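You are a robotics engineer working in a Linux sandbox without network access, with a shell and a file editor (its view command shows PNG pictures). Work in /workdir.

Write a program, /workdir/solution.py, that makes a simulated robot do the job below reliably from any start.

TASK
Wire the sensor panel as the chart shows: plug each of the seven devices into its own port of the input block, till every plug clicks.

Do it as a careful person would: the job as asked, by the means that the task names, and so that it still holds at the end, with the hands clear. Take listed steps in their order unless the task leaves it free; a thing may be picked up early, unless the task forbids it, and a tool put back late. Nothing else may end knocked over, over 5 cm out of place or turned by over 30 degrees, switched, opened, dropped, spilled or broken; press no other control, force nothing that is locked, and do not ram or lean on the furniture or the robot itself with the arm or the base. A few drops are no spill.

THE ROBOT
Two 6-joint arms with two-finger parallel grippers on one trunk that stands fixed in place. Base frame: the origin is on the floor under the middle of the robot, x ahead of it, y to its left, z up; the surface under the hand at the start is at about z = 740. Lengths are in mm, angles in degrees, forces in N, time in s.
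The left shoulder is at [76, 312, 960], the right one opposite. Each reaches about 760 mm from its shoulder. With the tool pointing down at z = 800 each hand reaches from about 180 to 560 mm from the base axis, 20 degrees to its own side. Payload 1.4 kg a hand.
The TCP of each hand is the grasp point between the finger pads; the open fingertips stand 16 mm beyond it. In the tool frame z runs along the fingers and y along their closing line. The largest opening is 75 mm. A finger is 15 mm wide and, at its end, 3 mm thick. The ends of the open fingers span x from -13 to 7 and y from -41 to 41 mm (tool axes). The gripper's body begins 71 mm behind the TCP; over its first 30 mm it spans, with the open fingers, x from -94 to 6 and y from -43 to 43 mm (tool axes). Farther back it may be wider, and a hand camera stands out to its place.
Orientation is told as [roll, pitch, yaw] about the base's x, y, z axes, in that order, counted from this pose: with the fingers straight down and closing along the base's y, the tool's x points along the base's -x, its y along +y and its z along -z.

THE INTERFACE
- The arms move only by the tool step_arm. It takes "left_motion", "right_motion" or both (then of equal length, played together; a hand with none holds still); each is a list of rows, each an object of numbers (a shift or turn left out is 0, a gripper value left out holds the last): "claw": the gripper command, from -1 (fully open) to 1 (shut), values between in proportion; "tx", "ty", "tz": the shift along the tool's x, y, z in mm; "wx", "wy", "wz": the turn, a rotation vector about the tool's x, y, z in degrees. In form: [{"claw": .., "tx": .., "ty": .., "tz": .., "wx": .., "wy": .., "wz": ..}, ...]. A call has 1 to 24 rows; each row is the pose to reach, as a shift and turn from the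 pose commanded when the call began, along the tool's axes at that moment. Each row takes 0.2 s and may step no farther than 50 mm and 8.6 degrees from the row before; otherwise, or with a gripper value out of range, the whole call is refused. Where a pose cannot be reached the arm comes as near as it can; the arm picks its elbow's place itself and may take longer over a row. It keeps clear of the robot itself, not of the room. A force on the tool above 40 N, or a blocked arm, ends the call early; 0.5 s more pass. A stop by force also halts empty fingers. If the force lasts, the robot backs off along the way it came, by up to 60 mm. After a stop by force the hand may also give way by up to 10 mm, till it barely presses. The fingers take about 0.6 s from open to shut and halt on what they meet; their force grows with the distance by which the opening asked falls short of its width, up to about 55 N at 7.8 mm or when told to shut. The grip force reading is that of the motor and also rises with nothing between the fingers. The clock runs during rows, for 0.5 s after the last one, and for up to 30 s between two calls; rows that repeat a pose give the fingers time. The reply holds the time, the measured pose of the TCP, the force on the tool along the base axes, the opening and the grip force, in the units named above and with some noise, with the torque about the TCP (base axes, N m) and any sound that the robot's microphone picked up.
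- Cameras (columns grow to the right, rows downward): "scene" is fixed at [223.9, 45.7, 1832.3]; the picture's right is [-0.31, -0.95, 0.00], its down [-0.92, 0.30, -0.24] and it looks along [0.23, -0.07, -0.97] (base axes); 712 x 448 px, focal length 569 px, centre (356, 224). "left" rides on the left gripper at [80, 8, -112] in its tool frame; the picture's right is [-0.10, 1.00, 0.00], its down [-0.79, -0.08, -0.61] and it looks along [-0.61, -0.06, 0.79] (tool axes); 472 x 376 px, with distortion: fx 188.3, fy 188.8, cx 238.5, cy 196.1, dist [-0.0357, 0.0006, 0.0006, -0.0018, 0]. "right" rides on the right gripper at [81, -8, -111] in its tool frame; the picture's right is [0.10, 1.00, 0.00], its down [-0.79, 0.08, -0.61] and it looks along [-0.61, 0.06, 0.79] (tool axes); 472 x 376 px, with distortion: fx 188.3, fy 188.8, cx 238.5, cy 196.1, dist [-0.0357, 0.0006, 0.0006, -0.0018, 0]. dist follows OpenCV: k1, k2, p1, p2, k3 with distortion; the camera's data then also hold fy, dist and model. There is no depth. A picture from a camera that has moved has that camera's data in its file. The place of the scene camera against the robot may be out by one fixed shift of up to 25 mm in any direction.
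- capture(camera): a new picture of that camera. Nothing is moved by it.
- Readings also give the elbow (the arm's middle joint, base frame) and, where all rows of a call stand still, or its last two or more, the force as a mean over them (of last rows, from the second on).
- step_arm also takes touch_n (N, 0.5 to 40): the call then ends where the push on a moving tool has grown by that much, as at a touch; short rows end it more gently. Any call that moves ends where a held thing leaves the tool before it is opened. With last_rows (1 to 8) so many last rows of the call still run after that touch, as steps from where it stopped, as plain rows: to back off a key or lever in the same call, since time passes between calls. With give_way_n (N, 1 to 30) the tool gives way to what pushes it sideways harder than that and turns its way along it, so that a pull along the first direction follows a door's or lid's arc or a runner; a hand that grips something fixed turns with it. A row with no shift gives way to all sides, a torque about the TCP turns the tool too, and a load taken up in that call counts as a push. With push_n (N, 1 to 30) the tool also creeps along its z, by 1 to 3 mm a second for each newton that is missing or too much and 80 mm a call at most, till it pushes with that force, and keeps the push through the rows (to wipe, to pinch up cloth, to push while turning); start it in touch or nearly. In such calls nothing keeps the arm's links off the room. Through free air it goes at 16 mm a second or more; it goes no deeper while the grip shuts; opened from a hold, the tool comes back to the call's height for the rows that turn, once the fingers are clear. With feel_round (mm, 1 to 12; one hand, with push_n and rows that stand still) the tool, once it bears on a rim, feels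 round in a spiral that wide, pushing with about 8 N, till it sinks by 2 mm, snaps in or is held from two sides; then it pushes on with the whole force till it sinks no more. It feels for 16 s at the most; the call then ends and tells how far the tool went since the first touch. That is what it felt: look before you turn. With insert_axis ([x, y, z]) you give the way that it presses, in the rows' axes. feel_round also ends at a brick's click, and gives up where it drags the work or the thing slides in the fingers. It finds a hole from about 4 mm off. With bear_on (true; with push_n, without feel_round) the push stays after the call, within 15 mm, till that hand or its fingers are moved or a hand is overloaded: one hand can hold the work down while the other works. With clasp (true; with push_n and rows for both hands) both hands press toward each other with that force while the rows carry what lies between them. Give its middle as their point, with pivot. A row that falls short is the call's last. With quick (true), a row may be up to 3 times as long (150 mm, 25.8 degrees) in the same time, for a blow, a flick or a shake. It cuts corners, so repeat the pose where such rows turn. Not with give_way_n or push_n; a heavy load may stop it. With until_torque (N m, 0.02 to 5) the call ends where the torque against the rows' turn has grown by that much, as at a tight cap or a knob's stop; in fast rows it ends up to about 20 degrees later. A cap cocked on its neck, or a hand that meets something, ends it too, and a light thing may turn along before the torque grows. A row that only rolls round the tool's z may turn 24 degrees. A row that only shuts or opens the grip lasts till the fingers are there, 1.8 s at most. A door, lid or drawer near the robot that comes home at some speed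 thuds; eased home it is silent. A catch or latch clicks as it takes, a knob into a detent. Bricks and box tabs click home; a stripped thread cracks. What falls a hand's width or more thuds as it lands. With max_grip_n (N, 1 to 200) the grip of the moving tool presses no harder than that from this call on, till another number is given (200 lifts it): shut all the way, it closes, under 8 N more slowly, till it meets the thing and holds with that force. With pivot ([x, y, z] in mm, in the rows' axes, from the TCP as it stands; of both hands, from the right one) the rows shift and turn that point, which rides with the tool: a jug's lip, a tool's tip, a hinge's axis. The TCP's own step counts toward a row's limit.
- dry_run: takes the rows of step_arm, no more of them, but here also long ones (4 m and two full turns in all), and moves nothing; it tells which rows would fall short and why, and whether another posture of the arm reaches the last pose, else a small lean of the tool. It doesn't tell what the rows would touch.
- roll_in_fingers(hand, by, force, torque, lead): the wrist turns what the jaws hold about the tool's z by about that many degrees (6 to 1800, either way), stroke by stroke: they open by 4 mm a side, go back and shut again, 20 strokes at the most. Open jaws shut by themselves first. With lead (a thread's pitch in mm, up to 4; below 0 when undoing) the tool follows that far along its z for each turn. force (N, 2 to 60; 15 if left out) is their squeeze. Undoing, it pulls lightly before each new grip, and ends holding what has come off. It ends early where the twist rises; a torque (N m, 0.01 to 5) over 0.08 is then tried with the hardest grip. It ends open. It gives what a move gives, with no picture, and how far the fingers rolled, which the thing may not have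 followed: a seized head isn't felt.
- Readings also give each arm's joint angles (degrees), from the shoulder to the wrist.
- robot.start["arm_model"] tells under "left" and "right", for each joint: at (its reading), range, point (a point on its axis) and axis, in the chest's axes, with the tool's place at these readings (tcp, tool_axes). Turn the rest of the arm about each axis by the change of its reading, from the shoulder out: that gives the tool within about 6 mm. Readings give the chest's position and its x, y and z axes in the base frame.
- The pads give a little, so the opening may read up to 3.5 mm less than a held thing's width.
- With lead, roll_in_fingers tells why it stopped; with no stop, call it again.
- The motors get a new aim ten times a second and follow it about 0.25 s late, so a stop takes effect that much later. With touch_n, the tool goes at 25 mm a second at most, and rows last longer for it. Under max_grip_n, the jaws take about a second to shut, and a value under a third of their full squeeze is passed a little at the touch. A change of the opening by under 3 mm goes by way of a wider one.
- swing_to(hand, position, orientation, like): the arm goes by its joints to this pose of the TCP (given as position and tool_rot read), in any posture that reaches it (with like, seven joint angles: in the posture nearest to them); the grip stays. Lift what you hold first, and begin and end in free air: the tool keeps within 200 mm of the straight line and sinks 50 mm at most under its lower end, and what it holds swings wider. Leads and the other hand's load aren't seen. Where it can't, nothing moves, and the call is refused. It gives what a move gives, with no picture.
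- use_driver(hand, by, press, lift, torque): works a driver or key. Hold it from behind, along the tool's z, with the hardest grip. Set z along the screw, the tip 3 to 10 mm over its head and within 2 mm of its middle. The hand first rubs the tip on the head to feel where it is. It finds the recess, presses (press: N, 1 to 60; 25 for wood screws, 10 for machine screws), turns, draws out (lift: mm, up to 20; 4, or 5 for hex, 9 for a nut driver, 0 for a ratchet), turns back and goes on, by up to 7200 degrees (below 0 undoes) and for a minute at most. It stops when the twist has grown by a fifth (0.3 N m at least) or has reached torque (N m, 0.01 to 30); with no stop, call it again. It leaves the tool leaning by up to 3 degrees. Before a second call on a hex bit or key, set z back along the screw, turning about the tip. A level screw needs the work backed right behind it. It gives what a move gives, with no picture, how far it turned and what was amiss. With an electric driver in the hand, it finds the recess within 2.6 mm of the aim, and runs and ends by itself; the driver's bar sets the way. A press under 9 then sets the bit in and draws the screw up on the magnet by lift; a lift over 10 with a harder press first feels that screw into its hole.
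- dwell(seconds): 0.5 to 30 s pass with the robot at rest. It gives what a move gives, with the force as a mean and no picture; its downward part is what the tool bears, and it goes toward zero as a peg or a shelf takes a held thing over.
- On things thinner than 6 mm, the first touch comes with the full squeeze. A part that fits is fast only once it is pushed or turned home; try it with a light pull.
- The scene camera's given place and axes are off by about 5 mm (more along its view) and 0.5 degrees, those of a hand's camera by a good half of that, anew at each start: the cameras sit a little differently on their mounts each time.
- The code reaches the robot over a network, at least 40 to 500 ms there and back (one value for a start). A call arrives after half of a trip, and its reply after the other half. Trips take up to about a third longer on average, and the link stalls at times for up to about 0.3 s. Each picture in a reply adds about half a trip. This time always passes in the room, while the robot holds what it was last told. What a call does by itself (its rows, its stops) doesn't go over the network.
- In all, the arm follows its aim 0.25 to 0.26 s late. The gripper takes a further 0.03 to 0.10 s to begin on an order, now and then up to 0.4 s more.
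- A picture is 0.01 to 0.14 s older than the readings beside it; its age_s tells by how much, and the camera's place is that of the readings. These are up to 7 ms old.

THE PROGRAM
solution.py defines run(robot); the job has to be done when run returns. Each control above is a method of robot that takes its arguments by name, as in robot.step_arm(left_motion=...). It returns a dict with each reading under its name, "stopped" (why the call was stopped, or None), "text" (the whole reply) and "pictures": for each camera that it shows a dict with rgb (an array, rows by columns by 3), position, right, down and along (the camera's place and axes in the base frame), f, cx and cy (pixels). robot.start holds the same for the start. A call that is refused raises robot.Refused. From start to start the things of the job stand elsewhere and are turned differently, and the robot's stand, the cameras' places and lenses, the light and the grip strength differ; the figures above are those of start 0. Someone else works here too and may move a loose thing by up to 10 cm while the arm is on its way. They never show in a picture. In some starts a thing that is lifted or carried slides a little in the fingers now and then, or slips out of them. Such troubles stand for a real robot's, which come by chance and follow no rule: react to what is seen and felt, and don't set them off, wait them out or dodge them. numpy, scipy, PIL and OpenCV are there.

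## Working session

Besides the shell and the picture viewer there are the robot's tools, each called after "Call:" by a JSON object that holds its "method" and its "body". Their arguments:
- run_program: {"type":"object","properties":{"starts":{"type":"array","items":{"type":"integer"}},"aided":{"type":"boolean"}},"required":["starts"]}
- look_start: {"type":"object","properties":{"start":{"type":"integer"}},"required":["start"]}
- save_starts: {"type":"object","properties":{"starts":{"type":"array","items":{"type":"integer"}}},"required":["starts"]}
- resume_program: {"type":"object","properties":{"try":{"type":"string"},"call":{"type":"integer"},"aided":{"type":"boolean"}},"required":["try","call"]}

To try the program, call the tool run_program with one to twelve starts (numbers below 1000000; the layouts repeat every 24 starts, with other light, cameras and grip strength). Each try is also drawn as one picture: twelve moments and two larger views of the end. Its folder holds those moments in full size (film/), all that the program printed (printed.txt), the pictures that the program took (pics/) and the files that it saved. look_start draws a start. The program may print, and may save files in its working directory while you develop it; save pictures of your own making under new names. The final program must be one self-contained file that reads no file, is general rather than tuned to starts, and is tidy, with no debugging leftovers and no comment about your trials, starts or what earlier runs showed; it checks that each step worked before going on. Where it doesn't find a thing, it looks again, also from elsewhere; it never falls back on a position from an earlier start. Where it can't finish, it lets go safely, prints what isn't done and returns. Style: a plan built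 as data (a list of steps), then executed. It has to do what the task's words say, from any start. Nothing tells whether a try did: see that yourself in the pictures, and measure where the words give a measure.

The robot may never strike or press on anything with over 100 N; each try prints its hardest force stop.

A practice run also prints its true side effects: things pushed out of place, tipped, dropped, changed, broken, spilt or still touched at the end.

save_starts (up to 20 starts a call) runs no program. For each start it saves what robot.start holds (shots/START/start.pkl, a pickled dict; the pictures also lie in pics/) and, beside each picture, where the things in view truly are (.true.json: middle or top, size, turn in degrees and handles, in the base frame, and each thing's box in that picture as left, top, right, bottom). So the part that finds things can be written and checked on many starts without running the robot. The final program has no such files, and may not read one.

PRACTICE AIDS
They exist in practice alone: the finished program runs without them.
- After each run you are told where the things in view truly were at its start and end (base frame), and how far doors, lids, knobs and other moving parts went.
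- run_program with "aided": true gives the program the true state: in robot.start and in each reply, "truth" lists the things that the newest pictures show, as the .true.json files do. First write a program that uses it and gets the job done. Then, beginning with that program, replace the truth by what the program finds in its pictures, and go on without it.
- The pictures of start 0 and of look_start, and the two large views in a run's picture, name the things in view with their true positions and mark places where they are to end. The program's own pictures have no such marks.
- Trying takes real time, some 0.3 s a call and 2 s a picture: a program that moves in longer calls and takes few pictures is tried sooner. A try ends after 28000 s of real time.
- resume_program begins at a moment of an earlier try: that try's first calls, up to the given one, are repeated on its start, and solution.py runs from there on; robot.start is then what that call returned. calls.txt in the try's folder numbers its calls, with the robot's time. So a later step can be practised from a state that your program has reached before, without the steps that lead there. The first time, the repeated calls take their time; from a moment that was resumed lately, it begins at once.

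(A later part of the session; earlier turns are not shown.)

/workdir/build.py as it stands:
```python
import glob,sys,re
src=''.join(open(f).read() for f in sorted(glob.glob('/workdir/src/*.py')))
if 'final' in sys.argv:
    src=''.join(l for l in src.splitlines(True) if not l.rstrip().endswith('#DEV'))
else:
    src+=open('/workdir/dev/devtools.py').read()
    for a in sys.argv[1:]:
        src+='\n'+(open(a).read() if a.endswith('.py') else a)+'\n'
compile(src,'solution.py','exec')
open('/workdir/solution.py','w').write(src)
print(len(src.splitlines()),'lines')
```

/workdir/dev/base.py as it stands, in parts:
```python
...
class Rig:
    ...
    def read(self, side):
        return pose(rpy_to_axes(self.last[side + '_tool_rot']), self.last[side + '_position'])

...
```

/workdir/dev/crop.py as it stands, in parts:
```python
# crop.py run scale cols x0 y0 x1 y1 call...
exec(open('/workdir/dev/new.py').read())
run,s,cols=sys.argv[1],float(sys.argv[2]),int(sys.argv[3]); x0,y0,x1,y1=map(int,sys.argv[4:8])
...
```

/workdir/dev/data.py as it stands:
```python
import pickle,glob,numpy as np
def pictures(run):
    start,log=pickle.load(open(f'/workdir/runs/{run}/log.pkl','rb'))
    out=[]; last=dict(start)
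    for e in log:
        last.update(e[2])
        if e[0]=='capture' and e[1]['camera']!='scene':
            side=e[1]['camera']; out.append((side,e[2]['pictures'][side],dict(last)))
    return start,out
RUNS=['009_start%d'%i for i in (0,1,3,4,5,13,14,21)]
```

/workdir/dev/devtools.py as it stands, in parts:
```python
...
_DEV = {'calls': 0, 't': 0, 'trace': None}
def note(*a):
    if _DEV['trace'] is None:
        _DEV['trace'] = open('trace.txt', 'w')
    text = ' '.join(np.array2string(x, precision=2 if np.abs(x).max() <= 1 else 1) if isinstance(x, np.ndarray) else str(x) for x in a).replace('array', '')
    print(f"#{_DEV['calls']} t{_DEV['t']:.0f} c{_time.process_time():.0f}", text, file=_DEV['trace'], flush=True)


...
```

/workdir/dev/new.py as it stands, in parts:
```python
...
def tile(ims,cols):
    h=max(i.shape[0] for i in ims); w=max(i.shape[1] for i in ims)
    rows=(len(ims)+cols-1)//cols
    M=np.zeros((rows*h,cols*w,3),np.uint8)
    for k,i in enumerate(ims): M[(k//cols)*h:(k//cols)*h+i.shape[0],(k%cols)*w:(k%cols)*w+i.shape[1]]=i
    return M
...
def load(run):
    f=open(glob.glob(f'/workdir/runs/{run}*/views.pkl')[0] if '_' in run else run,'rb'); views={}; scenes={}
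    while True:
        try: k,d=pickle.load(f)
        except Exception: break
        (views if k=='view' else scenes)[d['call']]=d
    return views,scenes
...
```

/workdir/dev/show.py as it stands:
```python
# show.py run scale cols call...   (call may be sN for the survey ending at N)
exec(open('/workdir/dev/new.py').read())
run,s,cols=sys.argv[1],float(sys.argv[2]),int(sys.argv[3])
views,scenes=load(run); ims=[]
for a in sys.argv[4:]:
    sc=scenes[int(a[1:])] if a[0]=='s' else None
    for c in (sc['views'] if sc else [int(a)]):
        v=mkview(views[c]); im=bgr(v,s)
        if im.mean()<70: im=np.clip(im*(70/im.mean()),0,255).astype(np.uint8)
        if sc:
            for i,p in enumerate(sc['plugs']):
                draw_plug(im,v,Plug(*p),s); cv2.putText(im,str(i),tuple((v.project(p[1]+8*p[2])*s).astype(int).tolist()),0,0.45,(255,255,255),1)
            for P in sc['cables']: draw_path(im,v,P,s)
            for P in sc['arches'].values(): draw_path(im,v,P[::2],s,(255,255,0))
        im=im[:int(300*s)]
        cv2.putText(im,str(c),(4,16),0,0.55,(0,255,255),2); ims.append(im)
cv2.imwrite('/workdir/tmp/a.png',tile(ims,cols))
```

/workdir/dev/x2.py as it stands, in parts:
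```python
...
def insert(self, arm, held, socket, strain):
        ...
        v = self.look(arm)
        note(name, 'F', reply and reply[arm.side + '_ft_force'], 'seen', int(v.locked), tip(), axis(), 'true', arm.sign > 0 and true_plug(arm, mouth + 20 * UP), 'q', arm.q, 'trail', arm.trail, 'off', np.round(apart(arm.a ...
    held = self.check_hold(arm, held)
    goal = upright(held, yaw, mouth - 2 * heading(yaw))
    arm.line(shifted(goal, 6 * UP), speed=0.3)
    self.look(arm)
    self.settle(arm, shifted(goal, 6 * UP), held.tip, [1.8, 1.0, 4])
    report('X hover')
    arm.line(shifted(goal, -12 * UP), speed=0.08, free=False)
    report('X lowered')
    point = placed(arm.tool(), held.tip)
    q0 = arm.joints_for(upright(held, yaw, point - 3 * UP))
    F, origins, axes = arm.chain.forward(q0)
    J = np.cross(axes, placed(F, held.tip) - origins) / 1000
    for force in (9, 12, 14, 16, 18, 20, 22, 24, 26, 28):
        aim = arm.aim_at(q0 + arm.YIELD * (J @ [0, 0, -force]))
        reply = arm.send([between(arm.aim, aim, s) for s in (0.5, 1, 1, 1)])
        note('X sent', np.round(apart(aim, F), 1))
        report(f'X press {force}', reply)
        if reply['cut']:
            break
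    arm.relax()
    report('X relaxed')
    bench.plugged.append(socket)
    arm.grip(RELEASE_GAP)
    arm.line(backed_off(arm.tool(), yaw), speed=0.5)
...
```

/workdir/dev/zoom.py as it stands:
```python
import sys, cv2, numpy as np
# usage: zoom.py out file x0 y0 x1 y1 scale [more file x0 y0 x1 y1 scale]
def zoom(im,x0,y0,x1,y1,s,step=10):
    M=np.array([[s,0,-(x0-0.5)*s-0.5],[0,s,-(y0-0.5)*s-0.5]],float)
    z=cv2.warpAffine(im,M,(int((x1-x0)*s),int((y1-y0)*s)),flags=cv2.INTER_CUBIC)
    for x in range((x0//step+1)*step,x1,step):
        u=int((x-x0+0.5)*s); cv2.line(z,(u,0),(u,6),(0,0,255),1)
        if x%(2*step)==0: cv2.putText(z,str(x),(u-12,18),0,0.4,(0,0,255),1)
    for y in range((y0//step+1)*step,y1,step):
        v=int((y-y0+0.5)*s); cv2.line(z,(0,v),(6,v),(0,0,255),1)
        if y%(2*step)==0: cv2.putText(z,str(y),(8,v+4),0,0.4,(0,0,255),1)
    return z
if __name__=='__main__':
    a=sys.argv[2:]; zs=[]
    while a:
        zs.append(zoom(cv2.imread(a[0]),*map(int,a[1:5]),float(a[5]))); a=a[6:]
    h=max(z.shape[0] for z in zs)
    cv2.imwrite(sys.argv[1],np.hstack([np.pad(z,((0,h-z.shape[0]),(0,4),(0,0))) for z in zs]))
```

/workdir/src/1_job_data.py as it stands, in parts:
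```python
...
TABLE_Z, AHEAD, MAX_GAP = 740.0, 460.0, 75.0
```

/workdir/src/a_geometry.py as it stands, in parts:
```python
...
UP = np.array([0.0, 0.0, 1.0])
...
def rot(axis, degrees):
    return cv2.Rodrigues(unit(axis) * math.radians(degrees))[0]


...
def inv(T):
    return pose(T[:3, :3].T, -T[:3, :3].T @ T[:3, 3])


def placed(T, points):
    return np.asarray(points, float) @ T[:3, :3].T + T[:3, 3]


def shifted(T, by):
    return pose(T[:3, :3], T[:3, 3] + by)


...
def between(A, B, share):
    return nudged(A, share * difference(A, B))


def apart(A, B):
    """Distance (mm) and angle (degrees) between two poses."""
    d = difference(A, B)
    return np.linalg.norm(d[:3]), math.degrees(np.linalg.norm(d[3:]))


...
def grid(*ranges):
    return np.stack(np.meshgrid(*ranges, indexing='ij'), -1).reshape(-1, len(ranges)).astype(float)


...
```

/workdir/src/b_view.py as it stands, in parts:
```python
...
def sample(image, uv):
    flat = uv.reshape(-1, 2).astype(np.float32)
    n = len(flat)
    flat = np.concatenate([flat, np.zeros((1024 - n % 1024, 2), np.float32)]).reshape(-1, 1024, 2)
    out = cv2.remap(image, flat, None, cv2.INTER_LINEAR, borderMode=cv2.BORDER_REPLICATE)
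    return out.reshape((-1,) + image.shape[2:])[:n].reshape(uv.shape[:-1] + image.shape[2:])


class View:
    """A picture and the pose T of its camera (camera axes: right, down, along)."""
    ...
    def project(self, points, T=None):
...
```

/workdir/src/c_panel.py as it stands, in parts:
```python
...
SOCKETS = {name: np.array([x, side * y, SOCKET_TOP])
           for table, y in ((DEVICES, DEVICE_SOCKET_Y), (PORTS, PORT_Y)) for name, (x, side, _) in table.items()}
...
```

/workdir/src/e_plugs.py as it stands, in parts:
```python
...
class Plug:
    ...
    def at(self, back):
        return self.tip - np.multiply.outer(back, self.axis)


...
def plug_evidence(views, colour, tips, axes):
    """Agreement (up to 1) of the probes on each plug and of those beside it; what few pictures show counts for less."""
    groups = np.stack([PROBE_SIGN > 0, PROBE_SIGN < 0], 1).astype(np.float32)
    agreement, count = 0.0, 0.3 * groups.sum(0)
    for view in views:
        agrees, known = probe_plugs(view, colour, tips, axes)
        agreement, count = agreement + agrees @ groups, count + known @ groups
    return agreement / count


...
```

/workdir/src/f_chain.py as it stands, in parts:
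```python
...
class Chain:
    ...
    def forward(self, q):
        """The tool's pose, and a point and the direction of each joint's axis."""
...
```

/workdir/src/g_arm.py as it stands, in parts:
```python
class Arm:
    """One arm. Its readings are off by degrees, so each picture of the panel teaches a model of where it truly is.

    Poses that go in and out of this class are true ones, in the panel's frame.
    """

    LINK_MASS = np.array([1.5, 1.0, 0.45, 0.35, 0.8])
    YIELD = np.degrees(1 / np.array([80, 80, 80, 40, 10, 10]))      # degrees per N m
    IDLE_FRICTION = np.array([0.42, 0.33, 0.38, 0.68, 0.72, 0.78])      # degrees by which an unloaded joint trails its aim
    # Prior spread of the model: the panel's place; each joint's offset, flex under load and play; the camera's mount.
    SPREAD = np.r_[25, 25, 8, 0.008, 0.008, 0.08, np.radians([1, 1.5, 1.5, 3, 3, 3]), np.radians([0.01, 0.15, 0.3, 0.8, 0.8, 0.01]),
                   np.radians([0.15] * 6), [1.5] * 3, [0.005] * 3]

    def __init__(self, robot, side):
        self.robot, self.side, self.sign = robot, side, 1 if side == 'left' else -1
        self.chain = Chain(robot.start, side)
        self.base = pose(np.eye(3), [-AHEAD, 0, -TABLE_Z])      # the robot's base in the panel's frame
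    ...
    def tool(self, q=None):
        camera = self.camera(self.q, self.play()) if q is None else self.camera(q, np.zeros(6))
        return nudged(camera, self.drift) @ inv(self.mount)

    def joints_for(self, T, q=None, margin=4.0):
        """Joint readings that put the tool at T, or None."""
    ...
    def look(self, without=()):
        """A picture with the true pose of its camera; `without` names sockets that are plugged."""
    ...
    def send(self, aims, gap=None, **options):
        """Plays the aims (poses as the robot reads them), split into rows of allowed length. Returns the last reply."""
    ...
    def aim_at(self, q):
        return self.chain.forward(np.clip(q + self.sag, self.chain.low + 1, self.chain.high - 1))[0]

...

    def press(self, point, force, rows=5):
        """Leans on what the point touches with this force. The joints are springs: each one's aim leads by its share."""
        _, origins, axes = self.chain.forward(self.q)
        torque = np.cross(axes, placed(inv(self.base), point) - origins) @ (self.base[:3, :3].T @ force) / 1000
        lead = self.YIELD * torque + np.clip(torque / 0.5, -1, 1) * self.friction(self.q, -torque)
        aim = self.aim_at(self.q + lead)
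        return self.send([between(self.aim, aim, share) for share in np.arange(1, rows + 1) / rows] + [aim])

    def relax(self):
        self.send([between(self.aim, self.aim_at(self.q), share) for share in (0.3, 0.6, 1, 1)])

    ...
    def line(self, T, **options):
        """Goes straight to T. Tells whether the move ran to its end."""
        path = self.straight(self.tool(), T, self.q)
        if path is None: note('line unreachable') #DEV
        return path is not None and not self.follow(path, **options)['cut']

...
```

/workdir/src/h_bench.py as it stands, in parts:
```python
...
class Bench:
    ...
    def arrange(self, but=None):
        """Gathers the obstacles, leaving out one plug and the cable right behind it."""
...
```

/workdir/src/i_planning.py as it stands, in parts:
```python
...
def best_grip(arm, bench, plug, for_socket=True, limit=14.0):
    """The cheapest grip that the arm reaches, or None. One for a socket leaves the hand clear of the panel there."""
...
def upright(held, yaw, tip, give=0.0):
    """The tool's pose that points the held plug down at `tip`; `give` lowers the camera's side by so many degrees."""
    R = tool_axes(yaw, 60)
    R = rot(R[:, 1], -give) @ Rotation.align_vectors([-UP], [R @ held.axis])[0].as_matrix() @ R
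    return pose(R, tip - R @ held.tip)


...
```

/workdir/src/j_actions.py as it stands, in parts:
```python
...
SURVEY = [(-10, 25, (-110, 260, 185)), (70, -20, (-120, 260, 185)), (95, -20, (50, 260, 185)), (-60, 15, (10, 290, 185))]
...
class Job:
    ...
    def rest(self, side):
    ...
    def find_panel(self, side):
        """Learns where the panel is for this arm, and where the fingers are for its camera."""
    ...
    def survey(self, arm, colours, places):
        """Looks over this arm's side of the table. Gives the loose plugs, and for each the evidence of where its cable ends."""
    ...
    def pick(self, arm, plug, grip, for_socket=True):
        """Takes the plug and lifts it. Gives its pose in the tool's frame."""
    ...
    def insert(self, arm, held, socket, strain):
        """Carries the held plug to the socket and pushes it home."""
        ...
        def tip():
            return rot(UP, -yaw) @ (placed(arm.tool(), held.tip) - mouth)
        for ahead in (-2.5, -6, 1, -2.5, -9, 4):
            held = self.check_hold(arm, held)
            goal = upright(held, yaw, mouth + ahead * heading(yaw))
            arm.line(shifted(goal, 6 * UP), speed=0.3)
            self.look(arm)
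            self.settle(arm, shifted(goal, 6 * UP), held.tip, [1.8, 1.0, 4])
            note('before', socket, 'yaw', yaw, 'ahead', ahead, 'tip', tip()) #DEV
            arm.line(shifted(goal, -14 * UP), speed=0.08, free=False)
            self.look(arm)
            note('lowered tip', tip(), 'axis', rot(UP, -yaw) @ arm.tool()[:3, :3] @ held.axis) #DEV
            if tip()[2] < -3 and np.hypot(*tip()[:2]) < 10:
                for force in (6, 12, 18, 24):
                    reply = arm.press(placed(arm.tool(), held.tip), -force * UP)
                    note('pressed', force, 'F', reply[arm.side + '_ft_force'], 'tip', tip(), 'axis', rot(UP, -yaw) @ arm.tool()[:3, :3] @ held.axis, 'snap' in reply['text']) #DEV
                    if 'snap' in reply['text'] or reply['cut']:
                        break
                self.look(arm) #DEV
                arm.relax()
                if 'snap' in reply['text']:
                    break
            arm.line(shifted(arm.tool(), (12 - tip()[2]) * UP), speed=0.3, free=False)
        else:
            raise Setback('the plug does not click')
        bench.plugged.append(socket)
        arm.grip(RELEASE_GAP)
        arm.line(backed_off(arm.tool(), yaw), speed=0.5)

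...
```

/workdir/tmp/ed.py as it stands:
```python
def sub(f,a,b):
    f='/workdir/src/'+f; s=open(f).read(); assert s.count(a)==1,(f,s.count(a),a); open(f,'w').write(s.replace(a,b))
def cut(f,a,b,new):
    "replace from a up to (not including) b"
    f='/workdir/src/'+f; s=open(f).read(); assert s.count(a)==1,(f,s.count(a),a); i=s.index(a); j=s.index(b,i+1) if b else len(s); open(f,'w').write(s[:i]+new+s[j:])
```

```bash
cd /workdir && for s in 5 16 3; do echo == $s; grep -E " X (hover|lowered|press|relaxed)|blocked" runs/016_start$s/trace.txt | sed -E 's/^#[0-9]+ t[0-9]+ c[0-9]+ X //; s/ q \[[^]]*\]//; s/yaw.*\]\) trail/trail/; s/  +/ /g; s/\[ /[/g; s/ true False//; s/ False$//; s/.*stopped in/STOP/' | cut -c1-170; done
```

```text
== 5
hover F None seen 1 [-3.6 -0.9 3.7] [-0.54 -0.15] true ([448.0, 113.0, 806.0], 'tilt', 2, 'trail [-0. 0.8 0.7 -1.9 0.7 0.6] off [5. 1.2] None
lowered F None seen 1 [0.2 -0. -5.5] [0.54 -0.22] true ([451.0, 113.0, 797.0], 'tilt', 1, 'trail [-0.2 2.1 0.7 -2.3 0.1 -0.9] off [12.8 1. ] None
press 9 F [-5.2, 1.8, 13.5] seen 1 [0.2 -0.1 -6.3] [0.76 -0.29] true ([451.0, 113.0, 796.0], 'tilt', 1, 'trail [-0. 2.7 1. 2.8 -0.9 0. ] off [39.8 6.6]
press 12 F [-3.1, -0.5, 10.5] seen 1 [0.4 -0.1 -10.8] [0.85 -0.36] true ([451.0, 113.0, 792.0], 'tilt', 0, 'trail [0.1 2.6 1.4 4.9 -1.1 0.1] off [50.6 8.9] True
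press 14 F [-3.7, 0.9, 12.7] seen 1 [0.3 -0.2 -10.9] [1.1 -0.4] true ([451.0, 113.0, 792.0], 'tilt', 0, 'trail [0. 3.1 1.6 5.9 -1.3 0.1] off [59.8 10.5]
press 16 F [-3.8, 1.7, 14.0] seen 0 [-0.5 -0.6 -11.7] [1.2 -0.3] true ([451.0, 113.0, 792.0], 'tilt', 0, 'trail [-0.1 3.5 1.8 6.9 -1.5 0.1] off [69.3 12.3]
press 18 F [-3.0, 1.5, 15.9] seen 1 [-0. 0.2 -10.8] [1.9 -0.6] true ([451.0, 113.0, 792.0], 'tilt', 1, 'trail [0.1 3.8 1.7 8.7 -1.6 0.1] off [78.4 14.3]
press 20 F [-4.3, 0.4, 17.4] seen 1 [0.2 0. -10.9] [2.2 -0.6] true ([451.0, 113.0, 792.0], 'tilt', 1, 'trail [0.1 4.2 1.9 9.9 -1.8 0.3] off [87. 16.1]
press 22 F [-5.1, 2.5, 17.7] seen 1 [0.5 -0.1 -10.2] [3.1 -0.4] true ([451.0, 113.0, 792.0], 'tilt', 1, 'trail [-0. 4.7 2.1 10.6 -2.1 0.3] off [95.4 17.5]
press 24 F [-5.9, 2.3, 19.1] seen 1 [0.7 -0.1 -10.1] [3.6 -0.4] true ([451.0, 113.0, 792.0], 'tilt', 1, 'trail [0.1 5. 2.2 12. -2.2 0.3] off [104.3 19.3]
press 26 F [-7.0, 2.7, 21.8] seen 1 [1.6 -1.6 -10.4] [4.1 -0.9] true ([451.0, 113.0, 792.0], 'tilt', 1, 'trail [0. 5.2 2.3 13.9 -2.4 0.4] off [113.5 21.4]
press 28 F [-5.5, 3.2, 21.9] seen 1 [1.9 -1.5 -10.3] [4.6 -0.9] true ([451.0, 113.0, 792.0], 'tilt', 1, 'trail [-0.1 5.6 2.4 15.2 -2.6 0.4] off [122.5 23.2]
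relaxed F None seen 1 [1.6 -0.3 -10.4] [4.5 -1. ] true ([451.0, 113.0, 792.0], 'tilt', 1, 'trail [0.09 -0.14 -0.11 0.58 -0.13 -0.38] off [1.2 0.6] None
hover F None seen 1 [-3.2 0.6 6. ] [-0.35 0.03] trail [0.3 1. 0.7 -1.9 1.1 0.9] off [3.9 1.3] None
lowered F None seen 1 [-0.2 -0.1 -5.1] [0.83 0.1 ] trail [-0. 2. 0.3 -1.6 1. 0.5] off [10.9 1.4] None
press 9 F [-2.7, -1.4, 11.1] seen 1 [-0.2 0.1 -5.8] [0.96 0.14] trail [-0.2 2.7 0.9 3.4 -0.5 0.2] off [39.9 7. ]
press 12 F [-4.6, -2.2, 14.1] seen 1 [-0.2 0. -6.8] [1.1 0.2] trail [-0.1 3.1 1.5 4.7 -0.7 0.2] off [53. 9.2]
press 14 F [-2.8, -0.4, 11.1] seen 1 [-0.2 0. -9.2] [1.2 0.2] trail [-0.1 3.1 1.6 6.1 -0.8 0.3] off [60.3 10.9]
press 16 F [-1.3, -0.7, 11.7] seen 1 [-0.2 0. -10.8] [1.2 0.2] trail [-0.1 3.2 1.9 7.1 -1. 0.3] off [68.2 12.3] True
press 18 F [-1.5, -1.3, 14.2] seen 1 [-0.4 0.1 -10.8] [1.8 0.3] trail [-0.2 3.4 1.9 9. -1.2 0.3] off [76.8 14.3]
press 20 F [-2.4, -0.7, 13.6] seen 1 [-0.4 0.2 -10.8] [2.2 0.4] trail [-0.1 3.7 1.9 10.5 -1.3 0.3] off [84.7 16.1]
press 22 F [-2.9, -1.2, 15.6] seen 1 [0.5 -0.2 -11. ] [2.7 0.4] trail [-0.1 4.2 2.2 11.1 -1.4 0.4] off [93.4 17.5]
press 24 F [-2.1, -0.2, 16.1] seen 1 [0.6 -0.2 -11. ] [3. 0.4] trail [-0.1 4.7 2.4 12.1 -1.6 0.4] off [102.3 19.2]
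press 26 F [-3.6, 0.1, 17.0] seen 1 [0.4 -0.1 -10.9] [3.4 0.5] trail [-0.2 5. 2.5 13.6 -1.8 0.4] off [110.8 21.1]
press 28 F [-4.3, -1.6, 18.9] seen 1 [0.7 -0.1 -10.9] [3.9 0.6] trail [-0.1 5.2 2.5 15.3 -1.9 0.5] off [119.7 23. ]
relaxed F None seen 1 [0.9 -0.4 -10.8] [4. 0.6] trail [-0.02 -0.01 -0.02 0.63 -0.14 0.02] off [2.1 0.7] None
== 16
hover F None seen 1 [-2.9 -0.1 5.1] [-0.14 0.11] true ([449.0, 163.0, 807.0], 'tilt', 2, 'trail [-0.2 -1. -0.9 -0.4 1. -0.7] off [16.3 2.5] None
lowered F None seen 0 [0.4 -0.8 -7. ] [1.2 -0.1] true ([451.0, 163.0, 796.0], 'tilt', 0, 'trail [0. 1.5 -0.1 -0.2 0.4 0.8] off [9.4 1.4] None
press 9 F [-5.3, 1.7, 12.3] seen 1 [0.4 0. -5.9] [1.5 -0. ] true ([451.0, 163.0, 796.0], 'tilt', 0, 'trail [0.2 2.6 0.6 4.2 0.1 -0.2] off [40. 7.4]
press 12 F [-4.5, 1.6, 14.4] seen 1 [0.1 0.1 -6.2] [2.2 0.1] true ([451.0, 163.0, 795.0], 'tilt', 0, 'trail [0.1 2.8 1. 6. -0. -0.3] off [52.9 9.8]
press 14 F [-0.8, -0.1, 12.5] seen 1 [0.4 0. -10.2] [1.6 -0.1] true ([451.0, 163.0, 792.0], 'tilt', 0, 'trail [0.1 2.5 1.5 7.4 -0.1 -0.3] off [59.4 11.4] True
press 16 F [-1.4, 1.2, 11.9] seen 1 [0.4 -0. -10.9] [1.6 -0.1] true ([451.0, 163.0, 792.0], 'tilt', 0, 'trail [0.1 2.7 1.8 8.4 -0. -0.3] off [68.2 13. ]
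press 18 F [-0.9, -0.4, 14.6] seen 1 [0.3 -0. -10.9] [1.8 -0.2] true ([451.0, 163.0, 791.0], 'tilt', 0, 'trail [0.1 3. 2. 9.6 -0.1 -0.3] off [76.9 14.6]
press 20 F [-1.5, 1.5, 16.2] seen 0 [-1.2 -1.6 -13.5] [1.7 -0.3] true ([451.0, 163.0, 791.0], 'tilt', 0, 'trail [-0. 3.3 2.2 10.8 -0.2 -0.4] off [85.2 16.3]
press 22 F [-1.2, -0.4, 15.2] seen 0 [-1.4 -0.6 -14.1] [1.8 -0.4] true ([451.0, 163.0, 792.0], 'tilt', 1, 'trail [0.1 3.6 2.4 11.9 -0.1 -0.5] off [93.2 18. ]
press 24 F [-0.8, -0.2, 15.4] seen 0 [-1.9 -0.8 -14.6] [1.9 -0.4] true ([451.0, 163.0, 792.0], 'tilt', 1, 'trail [0.1 4. 2.7 12.9 -0.2 -0.5] off [102. 19.6]
press 26 F [-2.5, 0.4, 18.9] seen 0 [-3.2 -1.2 -16. ] [2. -0.4] true ([451.0, 163.0, 792.0], 'tilt', 1, 'trail [-0. 4.1 2.8 14.3 -0.2 -0.5] off [109.5 21.3]
press 28 F [-2.5, -0.1, 19.4] seen 0 [-4.4 -1.1 -17. ] [1.9 -0.4] true ([451.0, 163.0, 792.0], 'tilt', 1, 'trail [-0. 4.6 3. 15.1 -0.2 -0.6] off [117. 22.7]
relaxed F None seen 1 [0.5 0.1 -10.1] [3.6 -0. ] true ([451.0, 163.0, 792.0], 'tilt', 1, 'trail [0.17 0.88 0.09 0.02 -0.1 0.18] off [7.3 1.1] None
hover F None seen 1 [-2.8 -0.5 5.1] [-0.11 0. ] trail [0.14 0.28 0.58 -0.63 -0.6 0.08] off [5.2 0.7] None
lowered F None seen 1 [-0.2 -0.5 -4.8] [0.98 0.2 ] trail [0.4 2. 0.4 -1. 0.8 0.8] off [14.6 1.2] None
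press 9 F [-1.2, -0.7, 9.8] seen 1 [-1.8 0.3 -4.9] [1. 0.1] trail [-0.1 2.7 0.9 4.2 -1.2 -0.4] off [45.1 8. ]
press 12 F [-1.6, -0.4, 11.5] seen 1 [-1.7 0.2 -5.6] [1.5 0.3] trail [-0. 3.2 1.1 6.3 -1.5 -0.4] off [58.9 10.8]
press 14 F [-3.6, -0.4, 13.8] seen 1 [-1.9 0.3 -6.4] [1.5 0.3] trail [-0.1 3.5 1.6 7.1 -1.7 -0.5] off [67.3 12.3]
press 16 F [-1.0, 0.9, 11.1] seen 1 [-2.3 0.6 -9.9] [1.4 0.3] trail [-0.2 3.3 2. 8.4 -1.9 -0.6] off [74.5 13.9] True
press 18 F [-1.7, 1.3, 14.1] seen 1 [-2.1 0.4 -10.6] [1.6 0.4] trail [-0. 3.5 2.1 9.7 -2.1 -0.6] off [83.5 15.6]
press 20 F [0.5, 0.0, 14.1] seen 1 [-9.1 1.9 -10.3] [2.6 0. ] trail [-0.2 3.9 2.3 10.8 -2.3 -0.6] off [92.1 17.3]
press 22 F [-0.5, -0.1, 15.6] seen 1 [-5.9 2.1 -13.7] [1.9 0.9] trail [-0.2 4.3 2.4 12.2 -2.5 -0.7] off [100.7 19.2]
press 24 F [-1.5, -0.9, 16.1] seen 1 [-6. 2.3 -13.7] [2. 1.] trail [-0.3 4.7 2.8 13.1 -2.7 -0.6] off [110.4 21. ]
press 26 F [-2.2, 0.0, 18.6] seen 0 [-6. 0.6 -16. ] [1.8 0.7] trail [-0.1 5.1 2.7 14.4 -2.8 -0.5] off [117.5 22.5]
press 28 F [-2.9, -0.2, 21.4] seen 0 [-6.6 0.9 -16.8] [2.1 0.7] trail [-0.1 5.4 2.8 15.9 -3. -0.4] off [126.2 24.3]
relaxed F None seen 1 [-0.1 -0.4 -10.5] [3.6 0.5] trail [0.2 0.4 0.1 1.1 -0.4 0.5] off [9.6 1.7] None
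== 3
hover F None seen 1 [-4.2 -0.9 3.7] [-0.35 -0.02] true ([448.0, 113.0, 806.0], 'tilt', 2, 'trail [-0.1 -1.1 -0.6 -1.3 0.5 0.6] off [19.4 3.3] None
lowered F None seen 1 [-0.6 -0.2 -5.2] [0.66 -0.17] true ([451.0, 113.0, 797.0], 'tilt', 1, 'trail [-0.4 2.1 0.2 -1.6 -0.2 -0.8] off [11.5 1.2] None
press 9 F [-1.0, 0.7, 9.6] seen 0 [-1.8 -1.6 -6.8] [0.86 -0.45] true ([451.0, 113.0, 797.0], 'tilt', 0, 'trail [-0.2 2.6 0.9 3.9 -1. -0.1] off [41.8 7.5]
press 12 F [-1.1, 0.4, 11.1] seen 1 [-2.5 -0.9 -6.7] [1.2 -0.6] true ([451.0, 113.0, 797.0], 'tilt', 0, 'trail [-0.2 3.2 1.3 5.4 -1.3 -0.1] off [55.2 10. ]
press 14 F [-3.1, -0.3, 12.8] seen 0 [-2.2 -1. -9.1] [1.2 -0.7] true ([451.0, 113.0, 796.0], 'tilt', 0, 'trail [-0.1 3.4 1.5 6.9 -1.4 -0.1] off [64. 11.8]
press 16 F [-2.4, 1.4, 13.7] seen 0 [-2.8 -2.6 -9.9] [1.6 -0.9] true ([451.0, 113.0, 796.0], 'tilt', 1, 'trail [-0.3 3.6 1.5 8.6 -1.7 -0.2] off [72.7 13.8]
press 18 F [-0.1, -1.7, 11.5] seen 1 [-9.5 -2.7 -9.5] [2.7 0.1] true ([451.0, 113.0, 792.0], 'tilt', 1, 'trail [-0.2 3.4 1.9 10. -1.8 -0.2] off [79.5 15.3] True
press 20 F [0.3, -0.7, 11.6] seen 0 [-4.2 -2.4 -15. ] [1.2 -0.9] true ([451.0, 113.0, 792.0], 'tilt', 1, 'trail [-0.2 3.7 2.3 10.5 -2. -0.2] off [87.8 16.6]
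press 22 F [0.7, -0.5, 13.3] seen 1 [-9.4 -2.8 -10.2] [2.9 0. ] true ([451.0, 113.0, 792.0], 'tilt', 1, 'trail [-0.3 4.1 2.6 11.4 -2.2 -0.3] off [96.5 18.2]
press 24 F [1.0, 0.0, 14.0] seen 0 [-6.2 -2.8 -16.7] [1.3 -1. ] true ([451.0, 113.0, 792.0], 'tilt', 1, 'trail [-0.3 4.6 2.7 12.4 -2.4 -0.3] off [104.8 19.8]
press 26 F [-1.2, -0.7, 16.1] seen 0 [-7.2 -2. -17.6] [1.3 -1. ] true ([451.0, 113.0, 792.0], 'tilt', 1, 'trail [-0.2 5. 2.9 13.3 -2.5 -0.3] off [112.8 21.4]
press 28 F [-0.3, -1.3, 17.9] seen 0 [-7.8 -1.6 -18.6] [1.5 -1.1] true ([450.0, 113.0, 792.0], 'tilt', 2, 'trail [-0.2 5.3 3. 14.8 -2.6 -0.1] off [121. 23.2]
relaxed F None seen 1 [-0.8 -0.4 -10.6] [3.3 -0.7] true ([450.0, 113.0, 792.0], 'tilt', 2, 'trail [0.13 0.5 0.19 0.53 -0.61 0.44] off [7.5 1.3] None
hover F None seen 1 [-2.5 -0.4 6.3] [-0.28 -0.23] trail [-0.1 1.1 0.8 -1.9 0.4 0.3] off [6.1 0.7] None
lowered F None seen 1 [-2. -0.3 -5.8] [0.73 0.31] trail [-0.1 2.3 0.1 -1.6 -0.6 -0.6] off [12.2 1. ] None
press 9 F [-4.5, -0.9, 12.4] seen 1 [-2.4 -0. -6.1] [1.2 0.3] trail [0.1 2.6 0.7 4. -0.2 -0.2] off [42. 7.4]
press 12 F [-2.0, 0.0, 11.5] seen 1 [-3.3 0.4 -9.1] [1.4 0.4] trail [0.1 2.6 1.1 6.1 -0.2 -0.3] off [53.3 9.8] True
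press 14 F [-1.0, 0.1, 12.0] seen 1 [-3.8 0.1 -9.3] [2.2 0.3] trail [0.1 3. 1.5 6.8 -0.3 -0.3] off [62.2 11.3]
press 16 F [-2.3, -0.7, 14.3] seen 1 [-3.4 0.4 -10.1] [1.7 0.4] trail [-0. 3.3 1.8 7.8 -0.4 -0.4] off [70.9 12.9]
press 18 F [-2.4, -1.1, 15.9] seen 1 [-3.5 0.1 -10. ] [2.6 0.3] trail [0. 3.7 2. 8.9 -0.4 -0.4] off [79.9 14.6]
press 20 F [-1.6, -0.4, 14.5] seen 0 [-4.3 0.8 -12.7] [2.1 0.5] trail [-0. 3.9 1.8 10.8 -0.5 -0.4] off [87.9 16.5]
press 22 F [-1.9, 0.3, 15.6] seen 0 [-4.6 0.5 -13.6] [2.2 0.5] trail [-0. 4.2 2.1 12. -0.5 -0.4] off [96.5 18.2]
press 24 F [-3.7, 0.6, 17.9] seen 0 [-4.6 0. -13.8] [2.4 0.4] trail [0.1 4.6 2.3 13.1 -0.6 -0.4] off [105.3 20. ]
press 26 F [-4.7, -1.7, 20.4] seen 0 [-4.8 1.3 -14.3] [3. 0.5] trail [-0.1 4.7 2.2 15.1 -0.7 -0.4] off [114.2 22.1]
press 28 F [-3.8, -2.5, 21.0] seen 1 [-9. 2.7 -8.9] [4.6 -0.4] trail [-0.2 4.9 2.4 16.4 -0.7 -0.5] off [122.5 23.8]
relaxed F None seen 1 [-0.9 0.2 -9.5] [4.4 0.6] trail [0.01 0.4 0.03 0.38 -0.2 -0.24] off [5.4 0.9] None
```

```bash
cd /workdir && python3 - <<'E'
import cv2,numpy as np,glob
ims=[]
for s in (5,16,3):
    f=sorted(glob.glob(f'/workdir/runs/016_start{s}/film/*'))[-1]
    ims.append(cv2.resize(cv2.imread(f)[60:360,150:480],None,fx=1.6,fy=1.6,interpolation=cv2.INTER_CUBIC))
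cv2.imwrite('tmp/a.png',np.hstack(ims))
E
python3 dev/show.py 014_start5 1.2 3 $(grep -E "look right" runs/014_start5/trace.txt | awk '{n=substr($1,2)+0} n>148&&n<159{print n}' | xargs) >/dev/null; cp tmp/a.png tmp/b.png; python3 - <<'E'
import cv2,numpy as np,glob
ims=[]
for s in (5,16,3):
    f=sorted(glob.glob(f'/workdir/runs/016_start{s}/film/*'))[-1]
    ims.append(cv2.resize(cv2.imread(f)[60:360,150:480],None,fx=1.7,fy=1.7,interpolation=cv2.INTER_CUBIC))
a=np.hstack(ims); b=cv2.imread('/workdir/tmp/b.png')[:360,:a.shape[1]]
cv2.imwrite('/workdir/tmp/a.png',np.vstack([a,b]))
E
```

```text
(no output)
```

View /workdir/tmp/a.png

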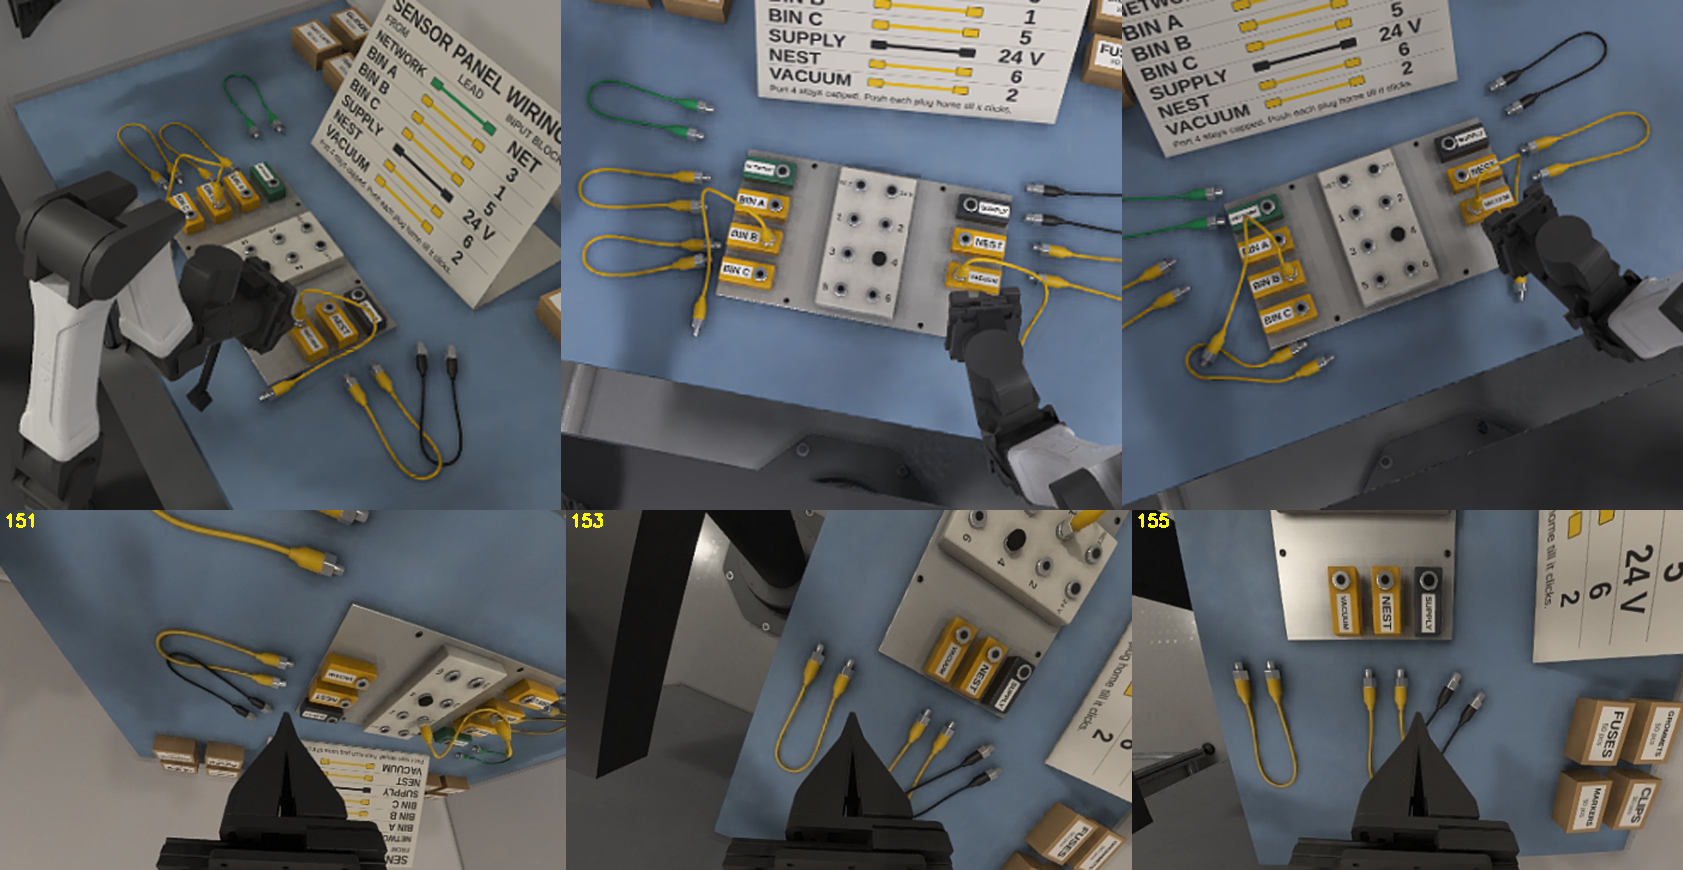

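```bash
cd /workdir && cat > tmp/t.py <<'E'
exec(open('/workdir/dev/new.py').read())
ims=[]
for s in range(24):
    st=pickle.load(open(f'/workdir/shots/{s}/start.pkl','rb'))
    v=View(st['pictures']['scene'])
    T,share,_=find_panel(v,TABLE_Z)
    xs,ys=np.arange(300,-330,-3.0),np.arange(620,-620,-3.0)
    P=grid(xs,ys,[4]).reshape(len(xs),len(ys),3)
    im=sample(v.rgb,v.project(P,T))[:,:,::-1]
    im=np.ascontiguousarray(np.clip(im*(110/im.mean()),0,255).astype(np.uint8))
    panel=v.told@inv(T)
    cv2.putText(im,f"{s} x{panel[0,3]:.0f} y{panel[1,3]:.0f} {math.degrees(math.atan2(panel[1,0],panel[0,0])):.0f}",(3,205),0,0.45,(0,255,255),1)
    for y in (300,-300,500,-500): cv2.line(im,(int((620-y)/3),0),(int((620-y)/3),8),(0,0,255),1)
    ims.append(im)
cv2.imwrite('/workdir/tmp/a.png',tile(ims,4))
E
python3 tmp/t.py
```

```text
(no output)
```

View /workdir/tmp/a.png

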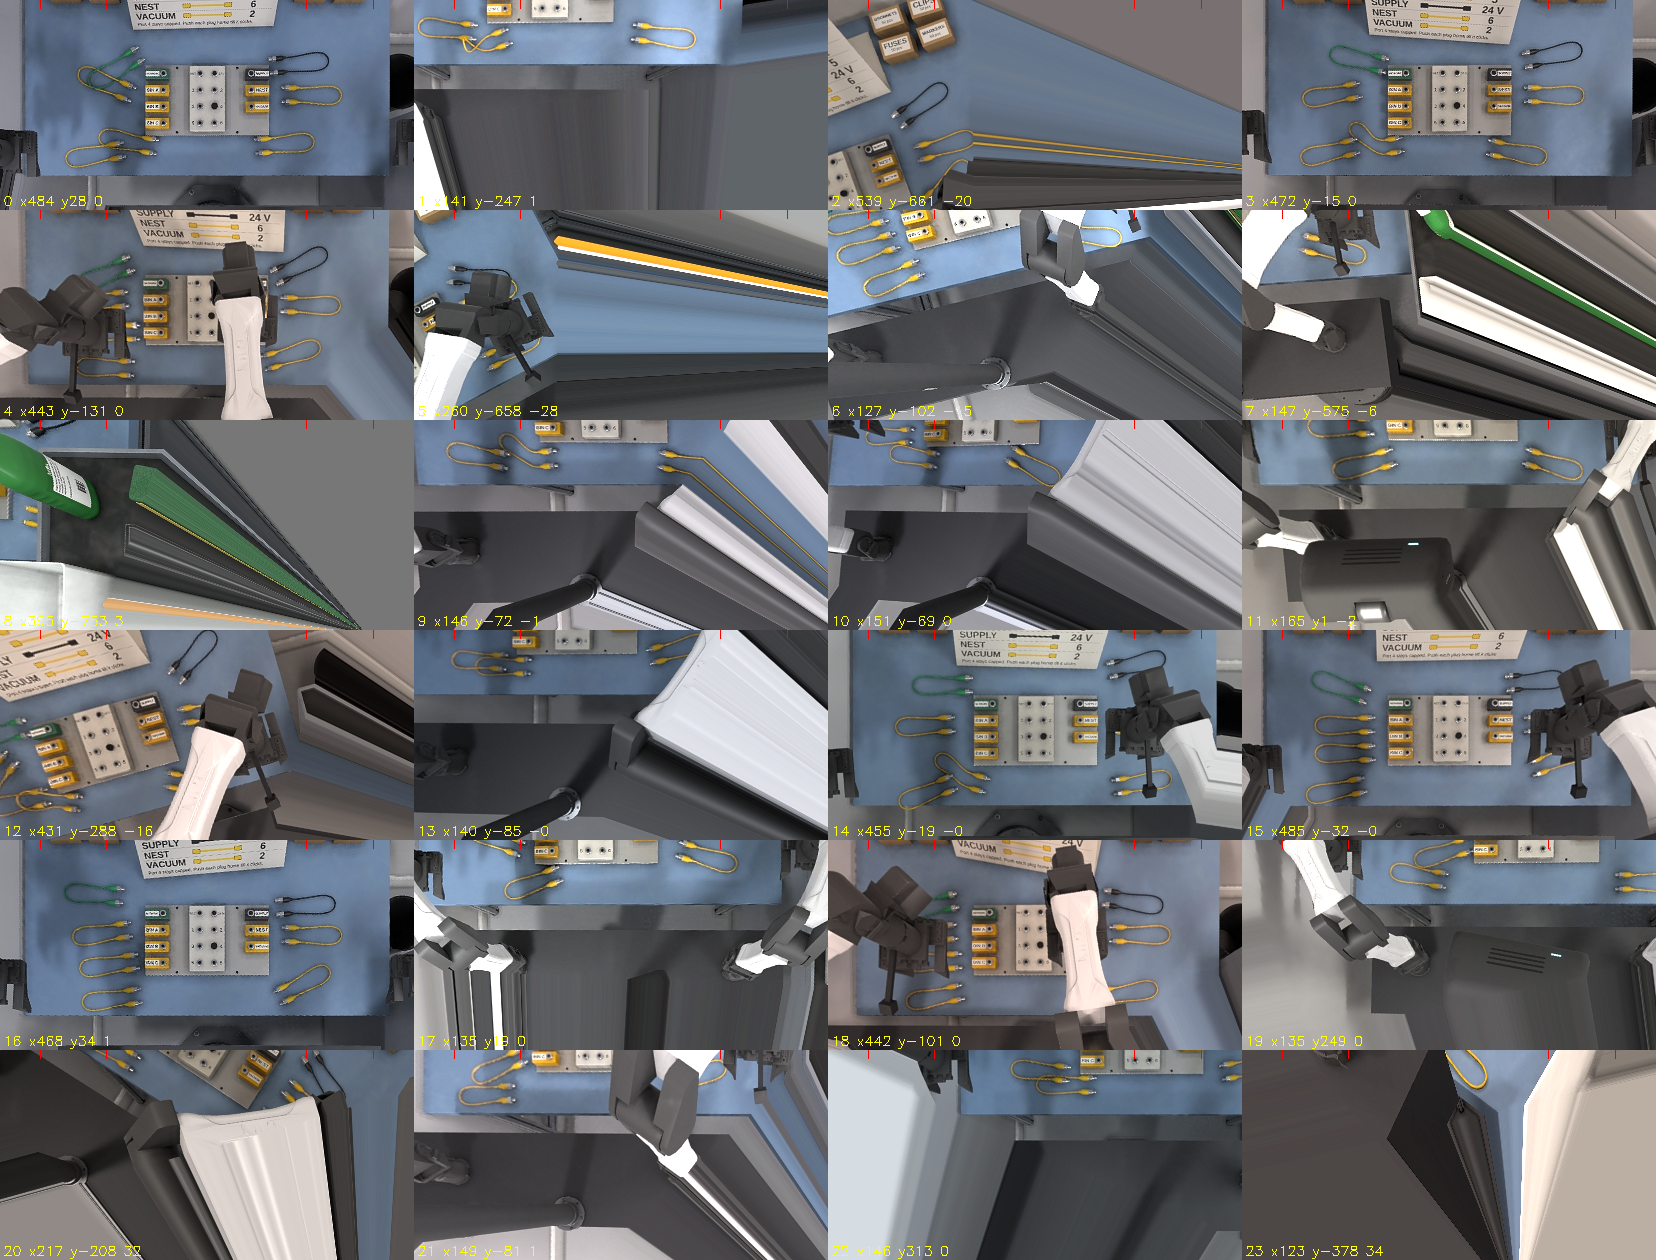

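```bash
cd /workdir && cat > tmp/e.py <<'E'
exec(open('/workdir/tmp/ed.py').read())
cut('g_arm.py','    def press(self, point, force, rows=5):','    def relax(self):','''    def leaning(self, T, point, force):
        """The aim that holds the tool at T while its `point` presses with this force: the joints are springs."""
        q = self.joints_for(T, margin=1.0)
        q = self.q if q is None else q
        F, origins, axes = self.chain.forward(q)
        torque = np.cross(axes, placed(F, point) - origins) @ (self.base[:3, :3].T @ force) / 1000
        aims = (self.aim_at(q + share * self.YIELD * torque) for share in np.arange(1, 0, -0.04))
        return next((aim for aim in aims if apart(aim, self.reading)[0] < self.MOST_LEAD), self.aim)

    def ease_to(self, aim, rows):
        return self.send([between(self.aim, aim, share) for share in np.arange(1, rows + 1) / rows] + [aim] * 2)

''')
sub('g_arm.py','''        self.send([between(self.aim, self.aim_at(self.q), share) for share in (0.3, 0.6, 1, 1)])''','''        return self.ease_to(self.aim_at(self.q), 3)''')
sub('g_arm.py','''    IDLE_FRICTION =''','''    MOST_LEAD = 120.0       # an aim that is farther from the hand counts as a blocked arm
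    IDLE_FRICTION =''')
cut('j_actions.py','''            arm.line(shifted(goal, -14 * UP), speed=0.08, free=False)''','''            arm.line(shifted(arm.tool(), (12 - tip()[2]) * UP), speed=0.3, free=False)''','''            arm.line(shifted(goal, -12 * UP), speed=0.08, free=False)
            self.look(arm)
            note('lowered tip', tip(), 'axis', rot(UP, -yaw) @ arm.tool()[:3, :3] @ held.axis) #DEV
            if tip()[2] < -3 and np.hypot(*tip()[:2]) < 10:
                home = upright(held, yaw, placed(arm.tool(), held.tip) - 5 * UP)
                for force in (18, 27):
                    reply = arm.ease_to(arm.leaning(home, held.tip, -force * UP), 8)
                    note('pressed', force, 'F', reply[arm.side + '_ft_force'], 'tip', tip(), 'axis', rot(UP, -yaw) @ arm.tool()[:3, :3] @ held.axis, 'snap' in reply['text']) #DEV
                    if 'snap' in reply['text'] or reply['cut']:
                        break
                arm.relax()
                if 'snap' in reply['text']:
                    break
''')
E
python3 tmp/e.py; cat > dev/x3.py <<'E'
def leads_now(arm):
    out = []
    for t in _DEV['last']['truth']:
        if t['name'].endswith('plug'):
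            out.append((placed(arm.base, t['centre']).round(), int(t['yaw']), int(t['tilt'])))
    return out

def _run(robot):
    job = Job(robot)
    for side in ('left', 'right'): job.rest(side)
    job.find_panel('left')
    arm, bench = job.arms['left'], job.bench
    plugs, links = job.survey(arm, ['yellow'], SURVEY)
    plug = max(plugs, key=lambda p: p.at(30)[0])
    robot.capture(camera='scene')
    now = leads_now(arm)
    i = int(np.argmin([np.linalg.norm(p[0] - plug.at(27)) for p in now]))
    def report(name):
        r = robot.capture(camera='scene')
        cv2.imwrite(f"x_{_DEV['calls']:03d}.png", np.asarray(r['pictures']['scene']['rgb'])[:, :, ::-1])
        now = leads_now(arm)
        note('X', name, 'A', *now[i], 'mate', *now[i ^ 1], 'dist', np.linalg.norm(now[i][0] - now[i ^ 1][0]).round())
    report('start')
    grip = best_grip(arm, bench, plug)
    held = job.pick(arm, plug, grip)
    report('picked')
    arm.line(shifted(arm.tool(), [0, 110, -10]), speed=0.5); report('out')
    for k in range(3):
        arm.line(shifted(arm.tool(), [0, 10, 100]), speed=0.5); report('up')
    mouth = SOCKETS['BIN B']
    A = upright(held, -10, np.array([-24, 400, 290.]))
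    arm.line(A, speed=0.5); report('turned')
    B = upright(held, -10, mouth + 30 * UP)
    A = shifted(A, -70 * UP)
    arm.line(A, speed=0.4); report('down')
    for s in (0.25, 0.5, 0.75, 1):
        arm.line(between(A, B, s), speed=0.4); report(f'lay {s}')
    bench.loose[1] = []; bench.cables[1] = []; bench.arrange()
    job.insert(arm, held, 'BIN B', lambda T: 0)
    report('plugged')
    job.rest('left')
    report('rest')
E
python3 build.py dev/x3.py
```

```text
1507 lines
```

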